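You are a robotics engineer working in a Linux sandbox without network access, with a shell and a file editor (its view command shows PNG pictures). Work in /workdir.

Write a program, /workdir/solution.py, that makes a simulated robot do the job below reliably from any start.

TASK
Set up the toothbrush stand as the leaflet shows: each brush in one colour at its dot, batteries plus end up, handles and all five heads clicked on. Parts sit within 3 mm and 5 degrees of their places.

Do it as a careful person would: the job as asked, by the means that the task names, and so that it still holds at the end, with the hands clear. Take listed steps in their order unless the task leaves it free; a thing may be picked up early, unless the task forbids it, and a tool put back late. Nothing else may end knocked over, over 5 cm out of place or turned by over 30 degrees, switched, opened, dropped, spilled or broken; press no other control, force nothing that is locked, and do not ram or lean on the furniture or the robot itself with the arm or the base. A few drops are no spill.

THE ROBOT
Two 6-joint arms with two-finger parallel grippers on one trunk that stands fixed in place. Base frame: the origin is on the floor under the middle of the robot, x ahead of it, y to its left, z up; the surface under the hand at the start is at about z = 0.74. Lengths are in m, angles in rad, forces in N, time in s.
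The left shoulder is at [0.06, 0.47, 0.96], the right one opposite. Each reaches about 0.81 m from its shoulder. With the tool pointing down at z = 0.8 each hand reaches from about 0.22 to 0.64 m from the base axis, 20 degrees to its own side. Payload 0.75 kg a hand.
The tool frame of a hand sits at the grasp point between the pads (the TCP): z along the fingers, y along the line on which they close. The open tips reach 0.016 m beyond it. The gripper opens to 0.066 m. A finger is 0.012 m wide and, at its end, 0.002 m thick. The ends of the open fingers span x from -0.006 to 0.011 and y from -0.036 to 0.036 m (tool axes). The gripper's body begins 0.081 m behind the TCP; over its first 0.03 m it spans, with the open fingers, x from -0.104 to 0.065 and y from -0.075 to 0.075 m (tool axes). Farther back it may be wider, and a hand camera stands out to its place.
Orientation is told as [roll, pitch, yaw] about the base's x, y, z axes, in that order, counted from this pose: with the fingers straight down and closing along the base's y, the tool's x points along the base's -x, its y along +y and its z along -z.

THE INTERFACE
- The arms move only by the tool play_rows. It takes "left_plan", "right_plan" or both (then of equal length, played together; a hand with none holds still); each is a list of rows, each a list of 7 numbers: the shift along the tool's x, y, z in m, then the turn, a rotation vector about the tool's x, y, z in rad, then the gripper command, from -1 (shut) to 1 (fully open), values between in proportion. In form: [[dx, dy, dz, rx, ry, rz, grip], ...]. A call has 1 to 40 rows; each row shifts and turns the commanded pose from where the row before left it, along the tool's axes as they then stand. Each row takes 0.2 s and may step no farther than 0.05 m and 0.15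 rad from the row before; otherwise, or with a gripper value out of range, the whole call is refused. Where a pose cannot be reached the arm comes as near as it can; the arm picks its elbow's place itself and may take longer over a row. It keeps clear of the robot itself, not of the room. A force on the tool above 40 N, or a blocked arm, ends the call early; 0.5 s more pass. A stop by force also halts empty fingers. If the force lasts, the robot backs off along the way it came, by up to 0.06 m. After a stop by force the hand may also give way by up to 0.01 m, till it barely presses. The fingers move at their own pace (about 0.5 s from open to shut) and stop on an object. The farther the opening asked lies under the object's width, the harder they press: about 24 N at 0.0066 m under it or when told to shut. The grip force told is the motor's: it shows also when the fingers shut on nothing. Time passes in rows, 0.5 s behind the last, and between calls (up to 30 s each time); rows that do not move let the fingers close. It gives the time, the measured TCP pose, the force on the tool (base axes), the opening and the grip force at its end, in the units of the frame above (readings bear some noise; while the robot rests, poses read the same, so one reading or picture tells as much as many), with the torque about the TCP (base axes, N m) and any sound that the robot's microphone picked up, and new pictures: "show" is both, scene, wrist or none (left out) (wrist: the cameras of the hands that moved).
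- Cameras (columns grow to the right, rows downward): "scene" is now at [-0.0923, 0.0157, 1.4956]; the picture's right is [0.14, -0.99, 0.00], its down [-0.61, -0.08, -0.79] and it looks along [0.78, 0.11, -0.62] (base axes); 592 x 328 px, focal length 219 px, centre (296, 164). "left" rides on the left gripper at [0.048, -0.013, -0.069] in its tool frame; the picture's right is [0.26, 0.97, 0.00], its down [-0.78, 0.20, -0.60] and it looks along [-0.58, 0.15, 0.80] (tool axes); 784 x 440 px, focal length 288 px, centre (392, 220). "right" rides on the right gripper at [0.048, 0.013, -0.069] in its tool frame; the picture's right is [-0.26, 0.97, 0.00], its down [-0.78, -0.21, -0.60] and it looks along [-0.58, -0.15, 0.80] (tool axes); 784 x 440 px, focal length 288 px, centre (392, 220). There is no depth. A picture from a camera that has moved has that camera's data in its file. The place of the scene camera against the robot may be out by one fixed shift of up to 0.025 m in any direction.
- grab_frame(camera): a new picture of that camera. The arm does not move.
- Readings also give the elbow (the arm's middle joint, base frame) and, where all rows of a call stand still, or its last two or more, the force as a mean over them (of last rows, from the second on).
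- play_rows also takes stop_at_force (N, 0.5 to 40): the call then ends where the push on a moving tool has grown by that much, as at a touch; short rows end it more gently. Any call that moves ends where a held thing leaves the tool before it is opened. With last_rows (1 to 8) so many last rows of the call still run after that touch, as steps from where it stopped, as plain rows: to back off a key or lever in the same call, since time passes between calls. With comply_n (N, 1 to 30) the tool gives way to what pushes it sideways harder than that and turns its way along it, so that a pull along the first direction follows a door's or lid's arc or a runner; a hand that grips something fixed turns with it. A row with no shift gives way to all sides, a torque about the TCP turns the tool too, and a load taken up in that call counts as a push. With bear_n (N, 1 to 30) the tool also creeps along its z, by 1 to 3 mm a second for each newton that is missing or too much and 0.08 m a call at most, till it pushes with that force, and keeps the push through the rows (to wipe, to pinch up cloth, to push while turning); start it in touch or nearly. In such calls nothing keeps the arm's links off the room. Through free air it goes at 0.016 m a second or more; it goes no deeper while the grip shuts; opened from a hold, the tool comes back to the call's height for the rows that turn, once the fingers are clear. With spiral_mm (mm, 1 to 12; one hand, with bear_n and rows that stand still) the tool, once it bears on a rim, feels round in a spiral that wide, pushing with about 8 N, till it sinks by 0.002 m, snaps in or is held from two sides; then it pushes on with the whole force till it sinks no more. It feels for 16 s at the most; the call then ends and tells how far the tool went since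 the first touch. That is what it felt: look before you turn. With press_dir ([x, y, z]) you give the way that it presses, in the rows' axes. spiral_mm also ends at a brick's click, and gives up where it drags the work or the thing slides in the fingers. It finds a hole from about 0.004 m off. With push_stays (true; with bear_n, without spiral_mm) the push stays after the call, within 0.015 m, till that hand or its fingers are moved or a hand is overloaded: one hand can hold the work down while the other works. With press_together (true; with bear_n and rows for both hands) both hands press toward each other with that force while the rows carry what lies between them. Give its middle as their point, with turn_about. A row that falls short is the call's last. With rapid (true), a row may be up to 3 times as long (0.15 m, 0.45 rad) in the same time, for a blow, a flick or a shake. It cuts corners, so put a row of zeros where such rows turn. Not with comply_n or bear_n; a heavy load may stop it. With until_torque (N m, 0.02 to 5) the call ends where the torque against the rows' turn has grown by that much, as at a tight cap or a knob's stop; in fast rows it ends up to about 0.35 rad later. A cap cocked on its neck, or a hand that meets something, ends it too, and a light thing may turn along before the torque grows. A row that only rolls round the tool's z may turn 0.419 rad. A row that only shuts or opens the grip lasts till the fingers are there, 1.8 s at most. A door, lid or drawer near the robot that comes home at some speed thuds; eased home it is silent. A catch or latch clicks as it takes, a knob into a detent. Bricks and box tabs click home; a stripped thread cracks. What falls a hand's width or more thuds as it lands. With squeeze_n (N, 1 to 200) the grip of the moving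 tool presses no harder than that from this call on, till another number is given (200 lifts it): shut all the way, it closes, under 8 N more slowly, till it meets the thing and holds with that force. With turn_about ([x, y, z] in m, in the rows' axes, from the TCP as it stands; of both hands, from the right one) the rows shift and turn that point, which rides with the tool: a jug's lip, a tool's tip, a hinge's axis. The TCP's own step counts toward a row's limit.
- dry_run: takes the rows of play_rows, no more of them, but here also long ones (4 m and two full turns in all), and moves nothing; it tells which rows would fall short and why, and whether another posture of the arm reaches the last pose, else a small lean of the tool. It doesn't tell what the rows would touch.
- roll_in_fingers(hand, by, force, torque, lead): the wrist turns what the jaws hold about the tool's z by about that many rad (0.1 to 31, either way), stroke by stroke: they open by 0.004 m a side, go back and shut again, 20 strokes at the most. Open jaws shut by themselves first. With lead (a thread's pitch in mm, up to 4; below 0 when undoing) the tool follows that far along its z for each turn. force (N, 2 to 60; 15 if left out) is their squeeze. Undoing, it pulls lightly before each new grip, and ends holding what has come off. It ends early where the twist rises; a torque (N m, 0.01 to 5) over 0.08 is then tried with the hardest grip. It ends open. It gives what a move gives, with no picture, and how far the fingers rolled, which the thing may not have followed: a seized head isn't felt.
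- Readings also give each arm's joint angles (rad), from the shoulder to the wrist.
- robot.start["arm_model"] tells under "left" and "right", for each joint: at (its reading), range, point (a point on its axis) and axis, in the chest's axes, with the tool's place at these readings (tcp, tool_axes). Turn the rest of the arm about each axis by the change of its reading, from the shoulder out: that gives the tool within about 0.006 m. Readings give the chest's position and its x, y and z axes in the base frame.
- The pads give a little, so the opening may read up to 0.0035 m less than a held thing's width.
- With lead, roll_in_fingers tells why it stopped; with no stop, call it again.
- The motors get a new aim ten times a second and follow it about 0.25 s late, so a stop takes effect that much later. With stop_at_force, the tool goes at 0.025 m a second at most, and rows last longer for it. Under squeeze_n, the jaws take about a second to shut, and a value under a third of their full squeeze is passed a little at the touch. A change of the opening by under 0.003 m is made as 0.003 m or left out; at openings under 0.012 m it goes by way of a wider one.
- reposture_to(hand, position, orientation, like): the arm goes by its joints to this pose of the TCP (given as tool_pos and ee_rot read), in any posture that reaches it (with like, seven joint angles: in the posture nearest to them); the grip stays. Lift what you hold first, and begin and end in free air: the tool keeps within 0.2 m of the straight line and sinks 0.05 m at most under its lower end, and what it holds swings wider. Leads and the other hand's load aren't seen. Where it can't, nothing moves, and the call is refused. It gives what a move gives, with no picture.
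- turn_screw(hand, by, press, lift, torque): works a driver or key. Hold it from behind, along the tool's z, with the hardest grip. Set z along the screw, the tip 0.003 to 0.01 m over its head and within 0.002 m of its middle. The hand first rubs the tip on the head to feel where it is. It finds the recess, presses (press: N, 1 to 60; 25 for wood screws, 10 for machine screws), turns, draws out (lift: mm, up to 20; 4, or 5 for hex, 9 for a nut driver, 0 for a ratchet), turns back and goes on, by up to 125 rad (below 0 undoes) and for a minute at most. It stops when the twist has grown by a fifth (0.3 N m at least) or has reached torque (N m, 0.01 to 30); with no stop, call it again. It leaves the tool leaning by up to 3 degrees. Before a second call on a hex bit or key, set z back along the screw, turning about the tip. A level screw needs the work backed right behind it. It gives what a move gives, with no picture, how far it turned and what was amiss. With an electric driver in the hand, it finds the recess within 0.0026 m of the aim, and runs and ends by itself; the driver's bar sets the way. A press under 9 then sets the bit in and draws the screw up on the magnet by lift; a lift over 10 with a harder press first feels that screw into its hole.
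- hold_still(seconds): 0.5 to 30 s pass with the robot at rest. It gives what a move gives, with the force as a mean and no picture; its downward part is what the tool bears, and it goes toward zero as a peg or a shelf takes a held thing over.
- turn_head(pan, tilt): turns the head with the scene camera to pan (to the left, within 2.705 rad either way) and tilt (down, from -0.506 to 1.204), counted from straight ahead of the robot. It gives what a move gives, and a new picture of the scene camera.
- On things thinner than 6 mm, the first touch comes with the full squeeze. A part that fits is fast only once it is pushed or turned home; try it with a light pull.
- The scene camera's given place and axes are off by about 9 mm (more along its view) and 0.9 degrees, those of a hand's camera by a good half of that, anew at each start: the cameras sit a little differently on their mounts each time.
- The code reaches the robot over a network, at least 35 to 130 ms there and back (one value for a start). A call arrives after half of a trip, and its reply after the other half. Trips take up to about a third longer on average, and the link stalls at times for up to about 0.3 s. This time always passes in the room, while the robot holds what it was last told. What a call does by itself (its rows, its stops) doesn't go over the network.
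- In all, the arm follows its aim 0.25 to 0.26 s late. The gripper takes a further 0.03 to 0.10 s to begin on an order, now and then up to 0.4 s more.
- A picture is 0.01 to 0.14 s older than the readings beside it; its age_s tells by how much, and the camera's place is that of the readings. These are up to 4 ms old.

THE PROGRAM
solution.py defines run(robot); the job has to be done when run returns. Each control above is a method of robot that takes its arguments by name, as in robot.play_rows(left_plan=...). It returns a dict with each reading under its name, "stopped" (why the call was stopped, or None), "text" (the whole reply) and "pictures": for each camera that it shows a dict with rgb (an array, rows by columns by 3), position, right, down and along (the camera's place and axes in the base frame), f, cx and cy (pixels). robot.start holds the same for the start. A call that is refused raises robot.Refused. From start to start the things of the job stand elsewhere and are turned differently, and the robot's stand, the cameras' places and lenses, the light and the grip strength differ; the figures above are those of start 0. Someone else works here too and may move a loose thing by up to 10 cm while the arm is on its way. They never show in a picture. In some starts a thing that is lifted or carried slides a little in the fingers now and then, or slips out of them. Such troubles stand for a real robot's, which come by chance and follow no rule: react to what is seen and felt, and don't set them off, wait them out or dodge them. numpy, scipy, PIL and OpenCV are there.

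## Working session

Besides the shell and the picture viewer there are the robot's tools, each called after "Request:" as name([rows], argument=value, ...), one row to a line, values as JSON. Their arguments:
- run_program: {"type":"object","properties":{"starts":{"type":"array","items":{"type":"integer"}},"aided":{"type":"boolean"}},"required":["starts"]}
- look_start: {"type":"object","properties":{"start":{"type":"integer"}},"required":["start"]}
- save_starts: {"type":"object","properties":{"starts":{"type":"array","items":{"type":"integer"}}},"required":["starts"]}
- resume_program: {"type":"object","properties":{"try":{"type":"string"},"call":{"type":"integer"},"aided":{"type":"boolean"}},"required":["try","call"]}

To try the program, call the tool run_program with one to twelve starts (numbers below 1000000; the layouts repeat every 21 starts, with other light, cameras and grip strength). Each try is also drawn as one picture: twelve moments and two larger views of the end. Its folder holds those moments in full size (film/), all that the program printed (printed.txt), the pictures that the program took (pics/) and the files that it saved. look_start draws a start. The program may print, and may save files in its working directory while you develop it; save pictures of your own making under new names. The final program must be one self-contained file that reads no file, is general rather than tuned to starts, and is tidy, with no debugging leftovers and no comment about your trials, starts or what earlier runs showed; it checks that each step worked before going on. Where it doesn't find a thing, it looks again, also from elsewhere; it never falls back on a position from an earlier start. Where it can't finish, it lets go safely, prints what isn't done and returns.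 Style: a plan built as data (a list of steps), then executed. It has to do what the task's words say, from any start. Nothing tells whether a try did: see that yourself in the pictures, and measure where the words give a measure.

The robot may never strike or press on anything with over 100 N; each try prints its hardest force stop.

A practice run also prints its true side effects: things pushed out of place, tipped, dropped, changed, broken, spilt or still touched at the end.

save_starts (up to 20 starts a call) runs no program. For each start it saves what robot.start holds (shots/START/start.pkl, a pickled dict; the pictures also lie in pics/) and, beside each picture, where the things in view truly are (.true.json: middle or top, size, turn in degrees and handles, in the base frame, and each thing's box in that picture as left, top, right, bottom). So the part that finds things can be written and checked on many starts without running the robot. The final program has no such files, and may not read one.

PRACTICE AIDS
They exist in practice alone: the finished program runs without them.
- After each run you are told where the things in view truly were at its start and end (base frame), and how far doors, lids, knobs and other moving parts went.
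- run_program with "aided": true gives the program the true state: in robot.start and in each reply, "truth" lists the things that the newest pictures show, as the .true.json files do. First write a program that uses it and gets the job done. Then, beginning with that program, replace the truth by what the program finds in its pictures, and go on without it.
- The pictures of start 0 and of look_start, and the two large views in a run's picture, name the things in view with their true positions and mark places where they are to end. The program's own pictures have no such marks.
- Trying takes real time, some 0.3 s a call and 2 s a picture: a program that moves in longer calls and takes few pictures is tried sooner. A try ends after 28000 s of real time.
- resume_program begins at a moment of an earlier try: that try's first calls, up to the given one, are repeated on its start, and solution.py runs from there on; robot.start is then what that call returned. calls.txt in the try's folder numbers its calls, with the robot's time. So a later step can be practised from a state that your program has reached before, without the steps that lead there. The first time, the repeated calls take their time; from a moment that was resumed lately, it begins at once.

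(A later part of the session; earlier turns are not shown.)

```bash
cd /workdir; wc -l src/*.py; cat src/90_job.py
```

```text
   113 src/10_geometry.py
   189 src/20_shapes.py
   135 src/30_arm.py
   340 src/40_vision.py
   327 src/50_hand.py
   173 src/60_world.py
   378 src/65_eyes.py
   157 src/70_grasps.py
    48 src/75_plan.py
   150 src/78_slide.py
   561 src/80_work.py
   262 src/90_job.py
  2833 total


# ------------------------------------------------------------------- the job

class Job:
    """Carries out the plan."""

    def __init__(self, robot):
        self.place = Workplace(robot)
        self.eyes = Eyes(self.place)
        self.fitter = Fitter(self.place, self.eyes)
        self.tops, self.lost, self.undone, self.strokes = {}, [], [], 0
        self.shaken, self.chance = set(), np.random.default_rng(0)

    def spots(self, part, avoid=()):
        """Poses on free parts of the table where a part can wait."""
        place, ground = self.place, self.eyes.table(0.02)
        points = ground.at(TABLE)[ground.open & self.eyes.on_table(ground)]
        things = [*place.things(part), *avoid]
        room = np.min([length(points[:, :2] - thing.middle[:2]) - thing.shape.high[:2].max()
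                       if thing in place.parts and thing.upright
                       else thing.distance(points + Z * 0.005) for thing in things], axis=0)
        reach = np.array([length(points[:, :2] - hand.arm.shoulder[:2]) for hand in place.hands])
        spots, room = [], room - part.shape.high[:2].max()
        halfway = np.maximum(length(points - part.middle), 0.13) + 0.3 * reach.min(0)
        for away in (reach.max(0), *np.maximum(np.abs(reach - 0.42), 0.08), halfway):
            merit = np.where(room > 0.025, np.minimum(room, 0.1) - away, -np.inf)
            for _ in range(3):
                if merit.max() > -np.inf:
                    spots.append(level(*points[merit.argmax()]))
                    merit[length(points - spots[-1][:3, 3]) < 0.08] = -np.inf
        return spots

    def carry_out(self, part, move):
        """Makes a move that ends on the table."""
        fallen = not part.upright
        self.fitter.pick(part, move)
        turned = yaw_of(move.grasp @ move.hand.hold) if move.grip.askew else 0
        self.fitter.set_down(move.hand, move.goal @ level(0, 0, 0, turned))
        part.tried.clear()
        if fallen:
            self.eyes.search(part, part.middle)

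    def way_aside(self, part, avoid):
        """The move that puts a part out of the way, clear of some places."""
        grasps, things = Grasps(self.place, part), self.place.things(part)
        starts = grasps.costs(part.pose, things)
        move = min((grasps.join(starts, grasps.costs(spot, things), spot, range(len(AZIMUTHS)))
                    for spot in self.spots(part, avoid)), key=lambda move: move.cost)
        if move.cost == np.inf:
            raise DeadEnd(f"the {part.name} cannot be moved out of the way")
        return move

    def in_the_way(self, part):
        """The loose parts that are worth moving to get at one."""
        grasps, things = Grasps(self.place, part), self.place.things(part)
        near = [other for other in things if other in self.place.parts and not other.seated
                and length(other.middle - part.middle) < 0.2]
        return min((group for size in range(3) for group in itertools.combinations(near, size)),
                   key=lambda group: 2 * len(group) + grasps.costs(
                       part.pose, [thing for thing in things if thing not in group]).min())

    def choose(self, parts, goal):
        """The part to move next and its moves: one of these parts, or one in their way."""
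        for relay in (False, True):
            plans = [(part, Grasps(self.place, part).plan(goal, self.spots(part) if relay else []))
                     for part in parts]
            part, moves = min(plans, key=lambda plan: sum(move.cost for move in plan[1]))
            if moves[0].cost < 4 and not relay:
                return part, moves
        if moves[0].cost > 4 and (others := self.in_the_way(part)):
            other = others[0]
            return other, [self.way_aside(other, [other.at(part.pose), other.at(other.pose)])]
        if sum(move.cost for move in moves) == np.inf:
            raise DeadEnd(f"no way to bring the {part.name} to its place")
        return part, moves

    def put_down(self, hand):
        """Sets whatever a hand holds on a free spot: upright if it can, else as it is held."""
        place, part = self.place, hand.load
        held = frame(rotation=(hand.tool @ hand.hold)[:3, :3])
        held = shifted(held, -Z * carry(held, part.shape.skin)[:, 2].min())
        for rest in (np.eye(4), held):
            goals = np.array([spot @ level(0, 0, 0, azimuth) @ rest
                              for spot in self.spots(part) for azimuth in AZIMUTHS])
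            tools = shifted(goals @ invert(hand.hold), Z * 1.5 * HOVER)
            balls = gripper_balls(hand.width + 2 * JAW_MARGIN)
            gaps = place.clearance(tools, balls, place.things())
            merit = np.minimum(np.minimum(hand.arm.leeway(tools), 0.3 + gaps), 100 * gaps)
            if merit.max() > 0.03:
                break
        merit += self.chance.uniform(0, 0.01, len(merit))
        self.fitter.set_down(hand, goals[merit.argmax()])

    def free_hands(self):
        """After trouble: backs the hands out, puts down what they hold and parks them."""
        for hand in sorted(self.place.hands, key=lambda hand: hand.parked):
            if hand.parked and not hand.load:
                continue
            with contextlib.suppress(Stopped):
                hand.relax()
            if not hand.load:
                with contextlib.suppress(Stopped):
                    hand.slide(hand.goal @ frame(-Z * 0.04), 0.006)
            elif self.fitter.rises(hand):
                self.fitter.feel_load(hand)
                self.put_down(hand)
            else:
                hand.relax()
                self.fitter.release(hand)
            self.place.park(hand)
        return True

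    def keep_at(self, action, *arguments):
        """Does something, tidying up and trying again when it goes wrong."""
        failures = []
        while len(failures) < 6:
            try:
                if failures or any(hand.load for hand in self.place.hands):
                    self.free_hands()
                while self.lost:
                    self.eyes.search(self.lost[-1].thing, self.lost.pop().where)
                if any(action(*arguments) for _ in range(10)):
                    return
                raise DeadEnd("it came to no end")
            except Exception as trouble:
                TROUBLE(trouble)
                failures.append(trouble)
                if isinstance(trouble, DeadEnd):
                    break
                if isinstance(trouble, Lost):
                    self.lost.append(trouble)
        raise failures[-1]

    def slide_stand(self):
        """Makes one stroke of sliding the stand; true if none is needed."""
        place, slider = self.place, Slider(self.place)
        drag = slider.plan(0.3 + 0.25 * self.strokes)
        print("drag", round(slider.cost, 1), drag.end / [1, 1, DEG], [(s[0][:2], len(s[1])) for s in drag.strokes], [t.name for t in drag.swept])
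        self.strokes += 1
        if not drag.strokes or self.strokes > 8:
            return True
        lane = [place.stand.at(pose) for _, poses in drag.strokes for pose in poses]
        for part in drag.swept:
            self.carry_out(part, self.way_aside(part, lane))
        _, hand, grasp = slider.hold(drag.strokes[0], place.things(place.stand))
        self.lost.append(Lost(place.stand, None))
        self.fitter.pull_stand(hand, grasp, *drag.strokes[0])
        self.eyes.search(self.lost.pop().thing, None)
        print(" found", place.stand.pose[:2, 3], yaw_of(place.stand.pose) / DEG)
        return False

    def do(self, step):
        """Brings a step's part one move nearer to its seat; true once it sits there."""
        place = self.place
        base = place.stand if step.base == "stand" else self.tops.get((step.base, step.socket))
        if base in self.shaken - {place.stand}:
            self.shaken.remove(base)
            self.confirm(place.hands[0], base)
        if base is None or not (base is place.stand or base.seated):
            raise DeadEnd(f"its {step.base} is not in place")
        goal = base.pose @ step.seat
        parts = [part for part in place.parts if part.kind == step.kind and not part.seated
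                 and (part.colour not in COLOURS or part.colour == step.socket)]
        if all(part.pose is None for part in parts):
            self.eyes.search(parts[0], None)
        parts = [part for part in parts if part.pose is not None]
        part = min(parts, key=lambda part: length((part.pose - goal)[:3, 3]))
        if length((part.pose - goal)[:3, 3]) > 4 * MM:
            if not (part := self.bring(parts, base, step)):
                return False
        place.seat(part, goal)
        self.tops[step.kind, step.socket] = part
        return True

    def bring(self, parts, base, step):
        """Makes the next move for a step; gives the part if that has seated one."""
        place, fitter, goal = self.place, self.fitter, base.pose @ step.seat
        if step.kind in TURNED and not parts[0].carrier:
            fitter.orient(parts[0])
        part, moves = self.choose(parts, goal)
        print("STEP", step.kind, step.socket, part.name, [(m.hand.side, round(float(m.cost), 1), round(np.degrees(np.arccos(-m.grasp[2, 2]))), round(m.width / MM)) for m in moves], CLOCK())
        move = moves[0]
        if len(moves) > 1 or part not in parts:
            self.carry_out(part, move)
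            return None
        fitter.pick(part, move)
        self.shaken.add(base)
        home = fitter.insert(move.hand, base, step, move.goal)
        if not home:
            self.undone.append(f"the {part.name} at the {step.socket} socket did not click")
        fitter.release(move.hand)
        self.shaken.remove(base)
        place.seat(part, goal)
        part.tried.clear()
        TRUTH(move.hand, part, place.stand)
        fast = home and step.clicks and base is place.stand
        return part if fast or self.confirm(move.hand, part) else None

    def confirm(self, hand, part):
        """Looks whether a part is still in its seat; false if it is found elsewhere."""
        seat = part.pose
        if not self.fitter.stayed(hand, part):
            if not self.eyes.finds(part, part.middle):
                self.undone.append(f"the {part.name} was not seen in its place")
            elif length((part.pose - seat)[:2, 3]) > 4 * MM:
                return False
        self.place.seat(part, seat)
        return True

    def straighten(self, part):
        """Turns a part in its seat if it is askew; true once it faces the front."""
        skew = self.fitter.skew(part)
        if abs(skew) < 2.8 * DEG:
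            return True
        goal, grasps = part.pose, Grasps(self.place, part)
        costs = grasps.costs(goal, self.place.things(part), seated=True)
        move = grasps.join(costs, costs, goal, [0])
        if move.cost == np.inf:
            raise DeadEnd("it cannot be gripped again")
        print("TWIST")
        part.pose = goal @ level(0, 0, 0, skew)
        self.fitter.twist(part, move)
        return False

    def get_bearings(self):
        """Calibrates the arms and maps the table."""
        place = self.place
        for hand in place.hands:
            place.park(hand, directly=True)
        if place.stand.pose is None:
            self.eyes.first_glance()
        self.eyes.survey(self.eyes.calibrate(), place.fixtures + place.parts)
        print([p.name for p in place.parts if p.pose is None or not p.upright])
        return True

    def attempt(self, name, action, *arguments):
        """Keeps at something; notes it as not done if it fails for good."""
        try:
            self.keep_at(action, *arguments)
        except Exception as trouble:
            self.undone.append(f"{name}: {trouble}")

    def run(self):
        self.keep_at(self.get_bearings)
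        self.attempt("sliding the stand", self.slide_stand)
        for step in PLAN:
            SAVE(self, step)
            self.attempt(f"{step.kind} at the {step.socket} socket", self.do, step)
            if (part := self.tops.get((step.facing, step.socket))) and part.seated:
                self.attempt(f"turning the {part.name} to the front", self.straighten, part)
        self.attempt("clearing the hands", self.free_hands)


def run(robot):
    job = Job(robot)
    try:
        job.run()
    except Exception as trouble:
        job.undone.append(f"the rest of the job: {trouble}")
    for line in job.undone:
        print("Not done:", line)
```

```bash
cd /workdir; cat src/70_grasps.py
```

```text
# ---------------------------------------------------------- choosing grasps

PINCH = np.array([3.7, 0, 10]) * MM
FINGERTIP = np.array([3.7, 0, 15.7]) * MM
TILTS = np.array([-45, -30, -15, 0, 8, 16, 24, 32, 40, 48, 54, 58, 62]) * DEG
AZIMUTHS = np.arange(0, 360, 11.25) * DEG
JAW_MARGIN = 5 * MM


@dataclass
class Grip:
    """Where to pinch a part, in mm and degrees, and what speaks against it.

    Flats take the tool at an azimuth, which repeats with a period, or askew by up to
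    some angle.  A grip that is short of the part's axis only serves to fetch it.
    """
    height: float
    width: float
    azimuth: float = None
    period: float = 180
    askew: float = 0
    short: float = 0
    cost: float = 0


GRIPS = {"case": [Grip(30, 26)],
         "battery": [Grip(47, 14.3), Grip(30, 14.3, cost=0.3), Grip(30, 14.3, short=3, cost=2)],
         "handle": [Grip(68, 24)],
         "ring": [Grip(7.7, 21.6)],
         "head": [Grip(22, 13, 22.5, 45), Grip(36, 9.7, cost=0.6), Grip(48, 7.8, cost=1),
                  Grip(20, 13, short=3, cost=2)],
         "hood": [Grip(70, 40, 90), Grip(74, 56, 90, askew=34, short=12, cost=0.3)],
         "tube": [Grip(98, 10, 0), Grip(32, 26, 22.5, 45, cost=0.3)],
         "cup": [Grip(64, 55.9), Grip(74, 56.8, cost=0.3),
                 Grip(75, 56.5, short=10, cost=2), Grip(75, 52, short=18, cost=4)]}
RELAY = {"head": 3.0, "ring": 1.0, "tube": 0.1}
SQUEEZE = {"hood": 14, "tube": 18, "cup": 13}


@dataclass
class Move:
    """One hand takes a part by a grasp (the tool in the part's frame) to a pose."""
    hand: Hand
    grasp: np.ndarray
    grip: Grip
    goal: np.ndarray
    cost: float

    @property
    def width(self):
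        return self.grip.width * MM


def stand_off(shape, grasp):
    """The move back along the fingers that takes the tool well clear of a part."""
    skin = localise(grasp, shape.skin)
    between = np.abs(skin[:, 0] - PINCH[0]) < 0.03
    return frame(Z * (skin[between, 2].min(initial=0) - 0.028))


@functools.cache
def ways_to_hold(kind):
    """By grip, tilt and azimuth: the tool in a part's frame, its stand-off, how awkward it is."""
    part, grips = next(part for part in kit() if part.kind == kind).at(np.eye(4)), GRIPS[kind]
    tools = np.array([[[
        level(0, 0, 0, azimuth) @ tool_pose((-grip.short * MM, 0, grip.height * MM), 0, tilt)
        @ frame(-PINCH) for azimuth in AZIMUTHS] for tilt in TILTS] for grip in grips])
    backs = np.array([tool @ stand_off(part.shape, tool) for tool in tools.reshape(-1, 4, 4)])
    awkward = np.zeros(tools.shape[:3])
    for number, grip in enumerate(grips):
        gaps = Workplace.clearance(tools[number].reshape(-1, 4, 4),
                                   gripper_balls(grip.width * MM, 0.004), [part], table=False)
        fits = gaps.reshape(len(TILTS), -1) > -1.5 * MM
        leaning = ((TILTS - 16 * DEG) / (50 * DEG)) ** 2 + 0.5 * (TILTS < 0)
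        if kind in ("ring", "head", "hood", "cup"):
            leaning += 1.5 * ramp(TILTS, 30 * DEG, 50 * DEG)
        awkward[number] = grip.cost + leaning[:, None]
        if grip.azimuth is not None:
            skew = np.abs(wrap(AZIMUTHS / DEG - grip.azimuth, grip.period))
            fits &= skew < grip.askew + 1
            awkward[number] += skew / 30
        awkward[number][~fits] = np.inf
    return tools, backs.reshape(tools.shape), awkward


class Grasps:
    """Rates all ways to hold a part, by hand, grip, tilt and azimuth."""

    def __init__(self, place, part):
        self.place, self.part, self.grips = place, part, GRIPS[part.kind]
        self.tools, self.backs, awkward = ways_to_hold(part.kind)
        self.own = np.array([awkward] * 2)
        for move in part.tried:
            alike = (self.tools[..., :3, :3] * move.grasp[:3, :3]).sum((-1, -2)) > 2.8
            self.own[place.hands.index(move.hand)] += 0.4 * alike

    def costs(self, pose, things, seated=False):
        """What it costs to have the part in a pose, for every way to hold it."""
        costs = np.full(self.own.shape, np.inf)
        things = [thing for thing in things
                  if length(thing.middle - pose[:3, 3]) < thing.shape.radius + 0.3]
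        depth = max(step.depth for step in PLAN if step.kind == self.part.kind) * MM * seated
        for side, hand in enumerate(self.place.hands):
            for number, grip in enumerate(self.grips):
                live = np.isfinite(self.own[side, number])
                if grip.short and seated:
                    continue
                tools, backs = pose @ self.tools[number][live], pose @ self.backs[number][live]
                leeway = np.min([hand.arm.leeway(poses) + spare for poses, spare in (
                    (tools, 0), (shifted(tools, Z * 0.04), 0), (backs, 0.09),
                    (shifted(tools, Z * (depth + 0.015)), 0.09))], axis=0)
                live[live] = leeway > 0.03
                tools, leeway = tools[leeway > 0.03], leeway[leeway > 0.03]
                if not len(tools):
                    continue
                balls = gripper_balls(grip.width * MM + 2 * JAW_MARGIN)
                gaps = self.place.clearance(tools, balls, things)
                for shift in [*(Z * np.array([[0.02], [0.045], [0.075]])),
                              *(-tools[:, :3, 2] * np.array([[[0.02]], [[0.045]]]))]:
                    free = gaps > 0
                    gaps[free] = np.minimum(gaps[free], self.place.clearance(
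                        shifted(tools, shift)[free], balls, things))
                cost = (2.5 * ramp(gaps, 12 * MM, 0) ** 2 + 1.5 * ramp(leeway, 0.3, 0) ** 2
                        + self.own[side, number][live])
                costs[side, number][live] = np.where(gaps > 0.5 * MM, cost, np.inf)
        return costs

    def join(self, starts, ends, goal, turns):
        """The cheapest move between two cost tables, the goal turned by any of some steps."""
        totals = np.array([starts + np.roll(ends, -steps, axis=-1) for steps in turns])
        choice, side, *way = np.unravel_index(totals.argmin(), totals.shape)
        return Move(self.place.hands[side], self.tools[tuple(way)], self.grips[way[0]],
                    goal @ level(0, 0, 0, AZIMUTHS[turns[choice]]), totals.min())

    def turns(self):
        """The azimuth steps by which the part may be turned without a difference."""
        count = len(AZIMUTHS)
        return (range(count) if self.part.kind in ROUND
                else (0, count // 2) if self.part.kind == "hood" else (0,))

    def plan(self, goal, spots):
        """The moves that bring the part to a goal: directly, or by way of one of the spots."""
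        things, anyhow = self.place.things(self.part), range(len(AZIMUTHS))
        starts, ends = self.costs(self.part.pose, things), self.costs(goal, things, True)
        best = [self.join(starts, ends, goal, self.turns())]
        for spot in spots if best[0].cost > 4 else ():
            middles = self.costs(spot, things)
            for steps in (0,) if self.part.kind in ROUND else anyhow:
                there = np.roll(middles, -steps, axis=-1)
                moves = [self.join(starts, there, spot @ level(0, 0, 0, AZIMUTHS[steps]),
                                   anyhow if self.part.kind in ROUND else (0,)),
                         self.join(there, ends, goal, self.turns())]
                if sum(move.cost for move in moves) + 1 < sum(move.cost for move in best):
                    best = moves
        return best
```

```bash
cd /workdir; cat src/65_eyes.py; cat src/75_plan.py
```

```text
# ---------------------------------------------------------- finding things

ROUND = ("case", "battery", "ring", "cup")
SLIM = ("battery", "handle", "head")
RESTING = doubt((6, 6, 2), (0.4, 0.4, 12))
# Height of the patch of colour by which a part is first noticed.
PATCH_HEIGHT = {"battery": 35 * MM, "handle": 12 * MM, "tube": 68 * MM, "head": 30 * MM}
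# Pan and tilt of the head, for one try after another.
GLANCES = [(0.0, 0.8), (0.25, 0.7), (-0.25, 0.9)]
AROUND = np.array([X, Y, -X, -Y]) * 7 * MM


def patch_of(part):
    return Z * PATCH_HEIGHT.get(part.kind, part.shape.middle[2])


def resting_poses(part, fallen):
    """Poses about the origin in which a part can rest: upright, or else fallen over."""
    if not fallen:
        yaws = [0] if part.kind in ROUND else range(0, 360 if part.kind != "hood" else 180, 30)
        return [level(0, 0, 0, yaw * DEG) for yaw in yaws]
    rolls = {"hood": (0, 90), "head": (90, 180, 270), "handle": (0, 90, 180, 270)}
    poses, skin = [], part.shape.skin - part.shape.middle
    for roll in rolls.get(part.kind, (0,)):
        leans = [turn(X * pitch * DEG) @ turn(Z * roll * DEG) for pitch in range(80, 101)]
        lean = max(leans, key=lambda rotation: (skin @ rotation[2]).min())
        poses += [frame(rotation=turn(Z * yaw * DEG) @ lean) for yaw in range(0, 360, 20)]
    poses.append(frame(rotation=turn(X * np.pi)))
    return [shifted(pose, -Z * (part.shape.skin @ pose[2, :3]).min()) for pose in poses]


class Eyes:
    """Keeps the workplace's map true to the pictures."""

    def __init__(self, place):
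        self.place = place
        self.calibration = Calibration(place.hands)
        self.glances = itertools.cycle(GLANCES)

    def first_glance(self):
        """Places stand and leaflet roughly, from the head's camera."""
        place, (pan, tilt) = self.place, next(self.glances)
        picture = place.robot.turn_head(pan=pan, tilt=tilt)["pictures"]["scene"]
        axes = np.array([picture["right"], picture["down"], picture["along"]]).T
        view = View(picture, frame(picture["position"], Rotation.from_matrix(axes).as_matrix()),
                    np.ones(3) * WHITE)
        ground = Ground((0.1, 0.9), (-0.55, 0.6), 0.008)
        view.whiten(ground.at(TABLE))
        white = ground.evidence([view], "bright", TABLE + 0.02)
        _, x, y, yaw = ground.best_place([(white, slab_pattern(STAND, 0.035))],
                                         np.arange(0, 180, 4) * DEG, 0.24)
        place.stand.pose = level(x, y, TABLE, yaw)
        self.find_leaflet([view])

    def find_leaflet(self, views):
        def foot_line(points):
            across, back = np.abs(points[..., 0]), points[..., 1]
            return ((across < 0.21) * (np.abs(back - 0.07) < 0.07) * 1.0
                    - (across < 0.21) * (np.abs(back + 0.02) < 0.02) * 2.0
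                    - (np.abs(across - 0.27) < 0.04) * (np.abs(back) < 0.03))

        ground = Ground((0.45, 1.15), (-0.7, 0.8), 0.008)
        white = ground.evidence(views, "white", TABLE)
        white[self.place.stand.distance(ground.at(TABLE)) < 0.035] = -1
        _, x, y, yaw = ground.best_place([(white, foot_line)], np.arange(-135, -44, 3) * DEG, 0.32)
        self.place.leaflet.pose = level(x, y, TABLE, yaw)

    def spot_stand(self, view, shift, swing, flips=(0,)):
        """Fits the stand in a view, within about a shift and a swing of where it was."""
        stand, top = self.place.stand, TABLE + STAND_TOP * MM
        ground = Ground(*(stand.pose[:2, 3:] + np.array([-1, 1]) * (shift + 0.22)), 0.004)
        layers = [(ground.evidence([view], "white", top), slab_pattern(STAND))] * 3
        layers += [(np.maximum(ground.evidence([view], colour, top), 0),
                    spot_pattern(SOCKET_X[colour] * MM, -29 * MM, 6 * MM)) for colour in COLOURS]
        yaws = yaw_of(stand.pose) + np.arange(-swing, swing + DEG, 3 * DEG)
        fits = []
        for flip in flips:
            _, x, y, yaw = ground.best_place(layers, yaws + flip, 0.22)
            fits += [fit(stand.at(level(x, y, TABLE, yaw)), [view], doubt(20, 4), reach,
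                         self.place.things(stand)) for reach in (12, 24)]
        fits = [found for found in fits if found.match > 0.6 and found.agreeing(COLOURS) > 0.6]
        return max(fits, key=lambda found: found.match, default=None)

    @staticmethod
    def balance(view, pose):
        """Takes the stand's top for the camera's white."""
        points = carry(pose, np.array([(x, y, STAND_TOP) for x in range(-180, 181, 3)
                                       for y in range(-39, 40, 3)]) * MM)
        rgb = sample(view.raw, view.pixels(points[view.shows(points)])).astype(float)
        lit = rgb[(rgb.max(1) < CLIPPED) & (rgb.min(1) > 0.45 * np.median(rgb))]
        if len(lit) > 60:
            tint = np.median(lit / lit.mean(1, keepdims=True), axis=0)
            brightness = np.percentile((rgb / tint).max(1), 70)
            view.hand.white += 0.5 * (tint * brightness - view.hand.white)

    def calibrate(self):
        """Looks at the stand from many postures of both arms; gives the views."""
        place, calibration, views = self.place, self.calibration, []
        for hand in place.hands:
            tools = place.viewpoints(hand, place.stand.middle, (0.23, 0.28, 0.33))
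            tools = list(calibration.telling(hand, tools, place.stand.middle, 10))
            while tools:
                nearest = np.abs(hand.arm.joints(np.array(tools)) - hand.joints).max(1).argmin()
                views.append(place.look_from(hand, tools.pop(nearest)))
                if all(sighting[0] is not hand for sighting in calibration.sightings):
                    ground = self.table(0.008, place.stand.middle, 0.25)
                    views[-1].whiten(ground.at(TABLE)[ground.open])
                found = self.spot_stand(views[-1], 0.05, 12 * DEG, (0, np.pi))
                if found:
                    if not calibration.places:
                        calibration.new_place(found.pose)
                    calibration.add(views[-1], found)
                    self.balance(views[-1], found.pose)
                    place.stand.pose = calibration.place
            calibration.note_fingers(hand, [view for view in views if view.hand is hand])
        if len(calibration.sightings) < 6:
            wide = (self.spot_stand(view, 0.3, 90 * DEG, (0, np.pi)) for view in views)
            found = next(filter(None, wide), None)
            place.stand.pose = found and level(*found.pose[:2, 3], TABLE, yaw_of(found.pose))
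            raise Trouble("the stand was not found")
        for reach in (14, 7, 4):
            calibration.solve()
            place.stand.pose, calibration.sightings = calibration.place, []
            views = [view.hand.view(view.picture, view.reading, view.opening) for view in views]
            for view in views:
                found = fit(place.stand, [view], doubt(reach / 2, reach / 12), reach)
                if found.match > 0.6:
                    calibration.note(view, found)
        calibration.solve()
        place.stand.pose = calibration.place
        return [view.hand.view(view.picture, view.reading, view.opening) for view in views]

    def views_of(self, thing, views, count=3):
        """The views that show a thing best."""
        others = self.place.things(thing)
        near = [view for view in views if view.shows(thing.middle[None])[0]]

        def cost(view):
            end_on = angle_between(view.eye - thing.middle, thing.pose[:3, 2]) < 20 * DEG
            return length(view.eye - thing.middle) * (1 + (end_on and thing.kind in SLIM))

        return sorted(sorted(near, key=cost)[:2 * count], key=lambda view: cost(view)
                      / (0.05 + Outline(view, thing, others).share))[:count]

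    def confirm(self, thing, views, prior=RESTING):
        """Fits a thing to its best views; gives how well they bear it out, and its pose."""
        near, things = self.views_of(thing, views), self.place.things()
        if not near:
            return 0, thing.pose
        pose = fit(thing, near, prior, 8, things).pose
        fits = [fit(thing.at(pose), [view], doubt(2.5, 1), 5, things) for view in near]
        merits = [found.merit(thing) for found in fits]
        counts = np.array([found.count for found in fits])
        return merits @ counts / (counts.sum() + 10), pose

    def table(self, cell, around=None, radius=0.17):
        """A map of what the hands can reach, or of the part of it around a point."""
        ground = Ground((0.18, 0.85), (-0.72, 0.8), cell)
        ground.open = np.min([length(ground.xy - hand.arm.shoulder[:2])
                              for hand in self.place.hands], axis=0) < 0.82
        if around is not None:
            ground.open &= length(ground.xy - around[:2]) < radius
        if self.place.leaflet.pose is not None:
            across, back, _ = localise(self.place.leaflet.pose, ground.at(TABLE)).transpose(2, 0, 1)
            ground.open &= (back < 0.01) | (np.abs(across) > 0.2)
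        return ground

    def chart_table(self, views):
        """Notes the rectangle of the table's top."""
        ground = Ground((0.1, 0.7), (-0.9, 0.95), 0.01)
        top = ground.evidence(views, "table", TABLE) > 0.3
        top = cv2.morphologyEx(top.astype(np.uint8), cv2.MORPH_OPEN, disc(2))
        _, labels, stats, _ = cv2.connectedComponentsWithStats(
            cv2.morphologyEx(top, cv2.MORPH_CLOSE, disc(3)))
        top = labels == 1 + stats[1:, 4].argmax()
        self.table_top = cv2.convexHull(ground.xy[top].astype(np.float32))

    def on_table(self, ground):
        return np.array([[cv2.pointPolygonTest(self.table_top, point, True) > 0.05
                          for point in row] for row in ground.xy.tolist()])

    def refind_stand(self):
        """Finds the stand after it was slid, with both cameras."""
        place, calibration, fresh = self.place, self.calibration, True
        for hand in sorted(place.hands, key=lambda hand: hand.parked):
            tools = place.viewpoints(hand, place.stand.middle, (0.22, 0.27))
            for tool in calibration.telling(hand, tools, place.stand.middle, 2):
                view = place.look_from(hand, tool)
                found = self.spot_stand(view, 0.05, (30 if fresh else 6) * DEG)
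                if found:
                    if fresh:
                        calibration.new_place(found.pose)
                    calibration.add(view, found)
                    place.put(place.stand, calibration.place)
                    fresh = False
        if fresh:
            raise Trouble("the stand was not found")

    def finds(self, thing, where):
        """Looks for a thing that is not where it was: nearby first, then everywhere."""
        thing.carrier = thing.seat = None
        self.place.put(thing, None)
        return self.survey([], [thing], where) or self.survey([], [thing])

    def search(self, thing, where):
        if thing is self.place.stand:
            self.refind_stand()
        elif not self.finds(thing, where):
            raise DeadEnd(f"the {thing.name} was not found")

    def find_board(self, board, seats, views, around):
        """Finds a board by its wood and its filled seats, and the coloured parts in those."""
        place, ground = self.place, self.table(0.004, around, 0.26)
        wood = ground.evidence(views, "wood", TABLE + board.shape.height) * ground.open
        for other in place.things(board):
            wood[other.distance(ground.at(TABLE + 0.01)) < 0] = -1
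        parts = [part for part in place.parts if part.carrier is board]
        fresh = [part for part in parts if part.seat is None]

        def spots(points):
            away = np.min([length(points[..., :2] - seat[:2, 3]) for seat in seats], axis=0)
            return (away < 0.028) * 0.25 - (away < 0.012) * 1.25

        layers = [(wood, slab_pattern(board.shape))] * 2 + [(wood, spots)] * bool(fresh)
        score, x, y, yaw = ground.best_place(layers, np.arange(0, 360, 3) * DEG, 0.15)
        if score < 0.3:
            return

        def sign(part, pose):
            return evidence(views, part.colour, carry(pose, patch_of(part) + AROUND)).sum()

        def signs(pose):
            return sum(max(sign(part, pose @ seat) for seat in
                           (seats if part in fresh else [part.seat])) for part in parts)

        pose = max((level(x, y, TABLE, yaw + quarter * np.pi / 2) for quarter in
                    range(0, 4, 1 if board is place.handle_board else 2)), key=signs)
        place.put(board, self.confirm(board.at(pose), views, doubt((3, 3, 1), (0.2, 0.2, 2)))[1])
        for part in fresh:
            seat = max(seats, key=lambda seat: sign(part, board.pose @ seat))
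            prior = doubt((4, 4, 1), (0.2, 0.2, 2))
            if self.confirm(part.at(board.pose @ seat), views, prior)[0] > 0.25:
                part.seat, part.pose = seat, board.pose @ seat

    def floor(self, points):
        """Height of the table, or of a board or the stand, under points."""
        heights = np.full(points.shape[:-1], TABLE)
        for thing in self.place.things():
            if thing.kind in ("board", "stand"):
                covered = thing.distance(points * [1, 1, 0] + Z * (TABLE + MM)) < 0
                heights[covered] += thing.shape.height
        return heights

    def hunches(self, colour, height, views, around):
        """Unexplained points, at a height over the floor, that show a colour from all sides."""
        if around is not None:
            yield around
        ground = self.table(0.004, around)
        points = ground.at(self.floor(ground.at(TABLE)) + height)
        signs = np.full(ground.open.shape, -1, np.float32)
        views = [copy.copy(view) for view in views]
        for view in views:
            known = np.zeros_like(view.free)
            for thing in self.place.things():
                if thing.colour == colour or (colour == "grey"
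                                              and thing.kind not in ("board", "cup")):
                    view.hull(carry(thing.pose, thing.shape.skin), known)
            view.free = view.free & (1 - cv2.dilate(known, disc(4)))
        signs[ground.open] = evidence(views, colour, points[ground.open])
        likely = signs > -0.6
        for thing in self.place.things():
            signs[likely] -= 2 * (thing.distance(points[likely]) < 0.005)
        signs = cv2.GaussianBlur(np.maximum(signs, -1), (0, 0), 1)
        for _ in range(4):
            peak = np.unravel_index(signs.argmax(), signs.shape)
            if signs[peak] < -0.5:
                return
            away = length(points - points[peak])
            weights = np.maximum(signs - signs[peak] + 0.3, 0) * (away < 0.04)
            yield np.tensordot(weights, points, 2) / weights.sum()
            signs[away < 0.025] = -1

    def find_part(self, part, views, around=None):
        """Looks for a part, upright or fallen, wherever its colour shows."""
        best, things = (0.33 if part.kind == "battery" else 0.42, None), self.place.things()
        for fallen in (False, True):
            poses = resting_poses(part, fallen)
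            prior = doubt((8, 8, 2), (3, 3, 15)) if fallen else RESTING
            height = carry(poses[0], patch_of(part))[2]
            for point in self.hunches(part.colour, height, views, around):
                guesses = [part.at(shifted(pose, (point - carry(pose, patch_of(part))) * [1, 1, 0]
                                           + Z * self.floor(point))) for pose in poses]
                near = self.views_of(guesses[0], views, 2)
                fits = [fit(guess, near, prior, 8, things) for guess in guesses if near]
                for rough in sorted(fits, key=lambda found: -found.match)[:3]:
                    merit, pose = self.confirm(part.at(rough.pose), views, prior)
                    merit -= 0.12 * (1 - pose[2, 2])
                    if merit > best[0] and all(thing.distance(part.at(pose).middle) > 0
                                               for thing in things):
                        best = (merit, pose)
                if best[0] > 0.62:
                    break
            if best[0] > 0.62:
                break
        part.pose = best[1]
        if part.pose is not None:
            part.carrier = None
        if part.kind == "tube" and part.pose is not None:
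            self.read_tube(part, views)

    def read_tube(self, tube, views):
        """Turns the tube's pose so that its print lies on the front."""
        print_area = np.array([(x, -9, z) for x in range(-6, 7) for z in range(52, 72)]) * MM
        sides = []
        for pose in (tube.pose, tube.pose @ level(0, 0, 0, np.pi)):
            points, inks = carry(pose, print_area), []
            for view in views:
                if (angle_between(view.eye - tube.middle, -pose[:3, 1]) < 65 * DEG
                        and length(view.eye - tube.middle) < 0.45 and view.shows(points).all()
                        and not hidden(points[::37], view.eye, self.place.things(tube)).any()):
                    rgb = view.colours(view.pixels(points))
                    inks.append(np.std(rgb[:, 1] / (rgb[:, 0] + 0.02)))
            sides.append((np.median(inks) if inks else 0.045, pose))
        tube.inks = [side[0] for side in sides]  #D
        tube.pose = max(sides, key=lambda side: side[0])[1]

    def interpret(self, views, wanted, around, last_round):
        """Finds what it can of the wanted things."""
        place = self.place
        for board, seats in ((place.handle_board, HANDLE_HOLES), (place.peg_board, RING_POSTS)):
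            if any(thing.pose is None and board in (thing, thing.carrier) for thing in wanted):
                self.find_board(board, seats, views, around)
        for part in wanted:
            if part.pose is None and part in place.parts and (last_round or not part.carrier):
                self.find_part(part, views, around)

    def survey(self, views, wanted, around=None):
        """Looks over the table, more closely each round, till the wanted things are found."""
        place, views = self.place, list(views)
        grid = Ground((0.27, 0.82), (-0.66, 0.76), 0.03).xy.reshape(-1, 2)
        cells = np.c_[grid, np.full(len(grid), TABLE + 0.03)]
        reach = np.min([length(grid - hand.arm.shoulder[:2]) for hand in place.hands], axis=0)
        cells = cells[reach < 0.8]
        if around is not None:
            cells = cells[length(cells[:, :2] - around[:2]) < 0.16]
        spots = cells[np.all(np.round(cells[:, :2] / 0.03) % (4 if around is None else 2) == 0, 1)]

        def seen(view, limit):
            return (view.shows(cells) & (length(cells - view.eye) < limit)
                    & ~hidden(cells, view.eye, place.things()))

        for limit, times in ((0.42, 1), (0.36, 2), (0.30, 3)):
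            options = []
            for hand in place.hands:
                probe = copy.copy(hand.open_view)
                for spot in spots:
                    for tool in place.viewpoints(hand, spot, [limit - 0.1], swings=(-50, 0, 50)):
                        probe.pose = tool @ hand.mount
                        options.append((hand, tool, seen(probe, limit)))
            count = sum(seen(view, limit).astype(int) for view in views) + np.zeros(len(cells))
            chosen = []
            while options:
                gains = [(shown & (count < times)).sum() for _, _, shown in options]
                if max(gains) < 4:
                    break
                chosen.append(options.pop(int(np.argmax(gains))))
                count += chosen[-1][2]
            for hand, tool, _ in sorted(chosen, key=lambda o: (o[0].parked, o[0].side, o[1][1, 3])):
                views.append(place.look_from(hand, tool))
            if around is None:
                self.find_leaflet(views)
                self.chart_table(views)
            self.interpret(views[::-1], wanted, around, times == 3)
            if all(thing.pose is not None for thing in wanted):
                return True
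        return False



# ----------------------------------------------------------------- the plan

@dataclass
class Step:
    """One part onto its base (the stand, or the last part of a kind in that socket).

    Heights are in mm: z is that of the part's foot on the base; it has to come
    from higher by depth, and its fit is close over the last entry of that.
    Facing is the kind of part in that socket whose turn is checked afterwards.
    """
    kind: str
    socket: str
    base: str
    z: float
    depth: float
    entry: float
    clicks: bool = False
    y: float = 0
    facing: str = None

    @property
    def seat(self):
        x = SOCKET_X[self.socket] if self.base == "stand" else 0
        return level(x * MM, self.y * MM, self.z * MM)


PLAN = [*(Step("case", colour, "stand", 10, 17, 17) for colour in COLOURS),
        *(Step("battery", colour, "case", 8, 36, 36) for colour in COLOURS),
        *(Step("handle", colour, "case", 36, 22, 8, True, facing="handle") for colour in COLOURS),
        *(Step("ring", colour, "handle", 82, 26, 7, facing="handle") for colour in COLOURS),
        *(Step("head", colour, "handle", 90, 18, 18, clicks=True) for colour in COLOURS),
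        *(Step("head", "hood", "stand", 22, 16.5, 16.5, clicks=True, y=y) for y in (PEG_Y, -PEG_Y)),
        Step("hood", "hood", "stand", 22, 75, 5),
        Step("tube", "tube", "stand", 16, 11, 11, facing="tube"),
        Step("cup", "cup", "stand", 20, 7, 7)]


def finished(stand):
    """Each step's part as it will stand in the end."""
    parts, tops, result = kit(), {}, []
    for step in PLAN:
        part = next(part for part in parts if part.kind == step.kind and part.pose is None)
        part.pose = tops.get((step.base, step.socket), stand.pose) @ step.seat
        tops[step.kind, step.socket] = part.pose
        result.append(part)
    return result
```

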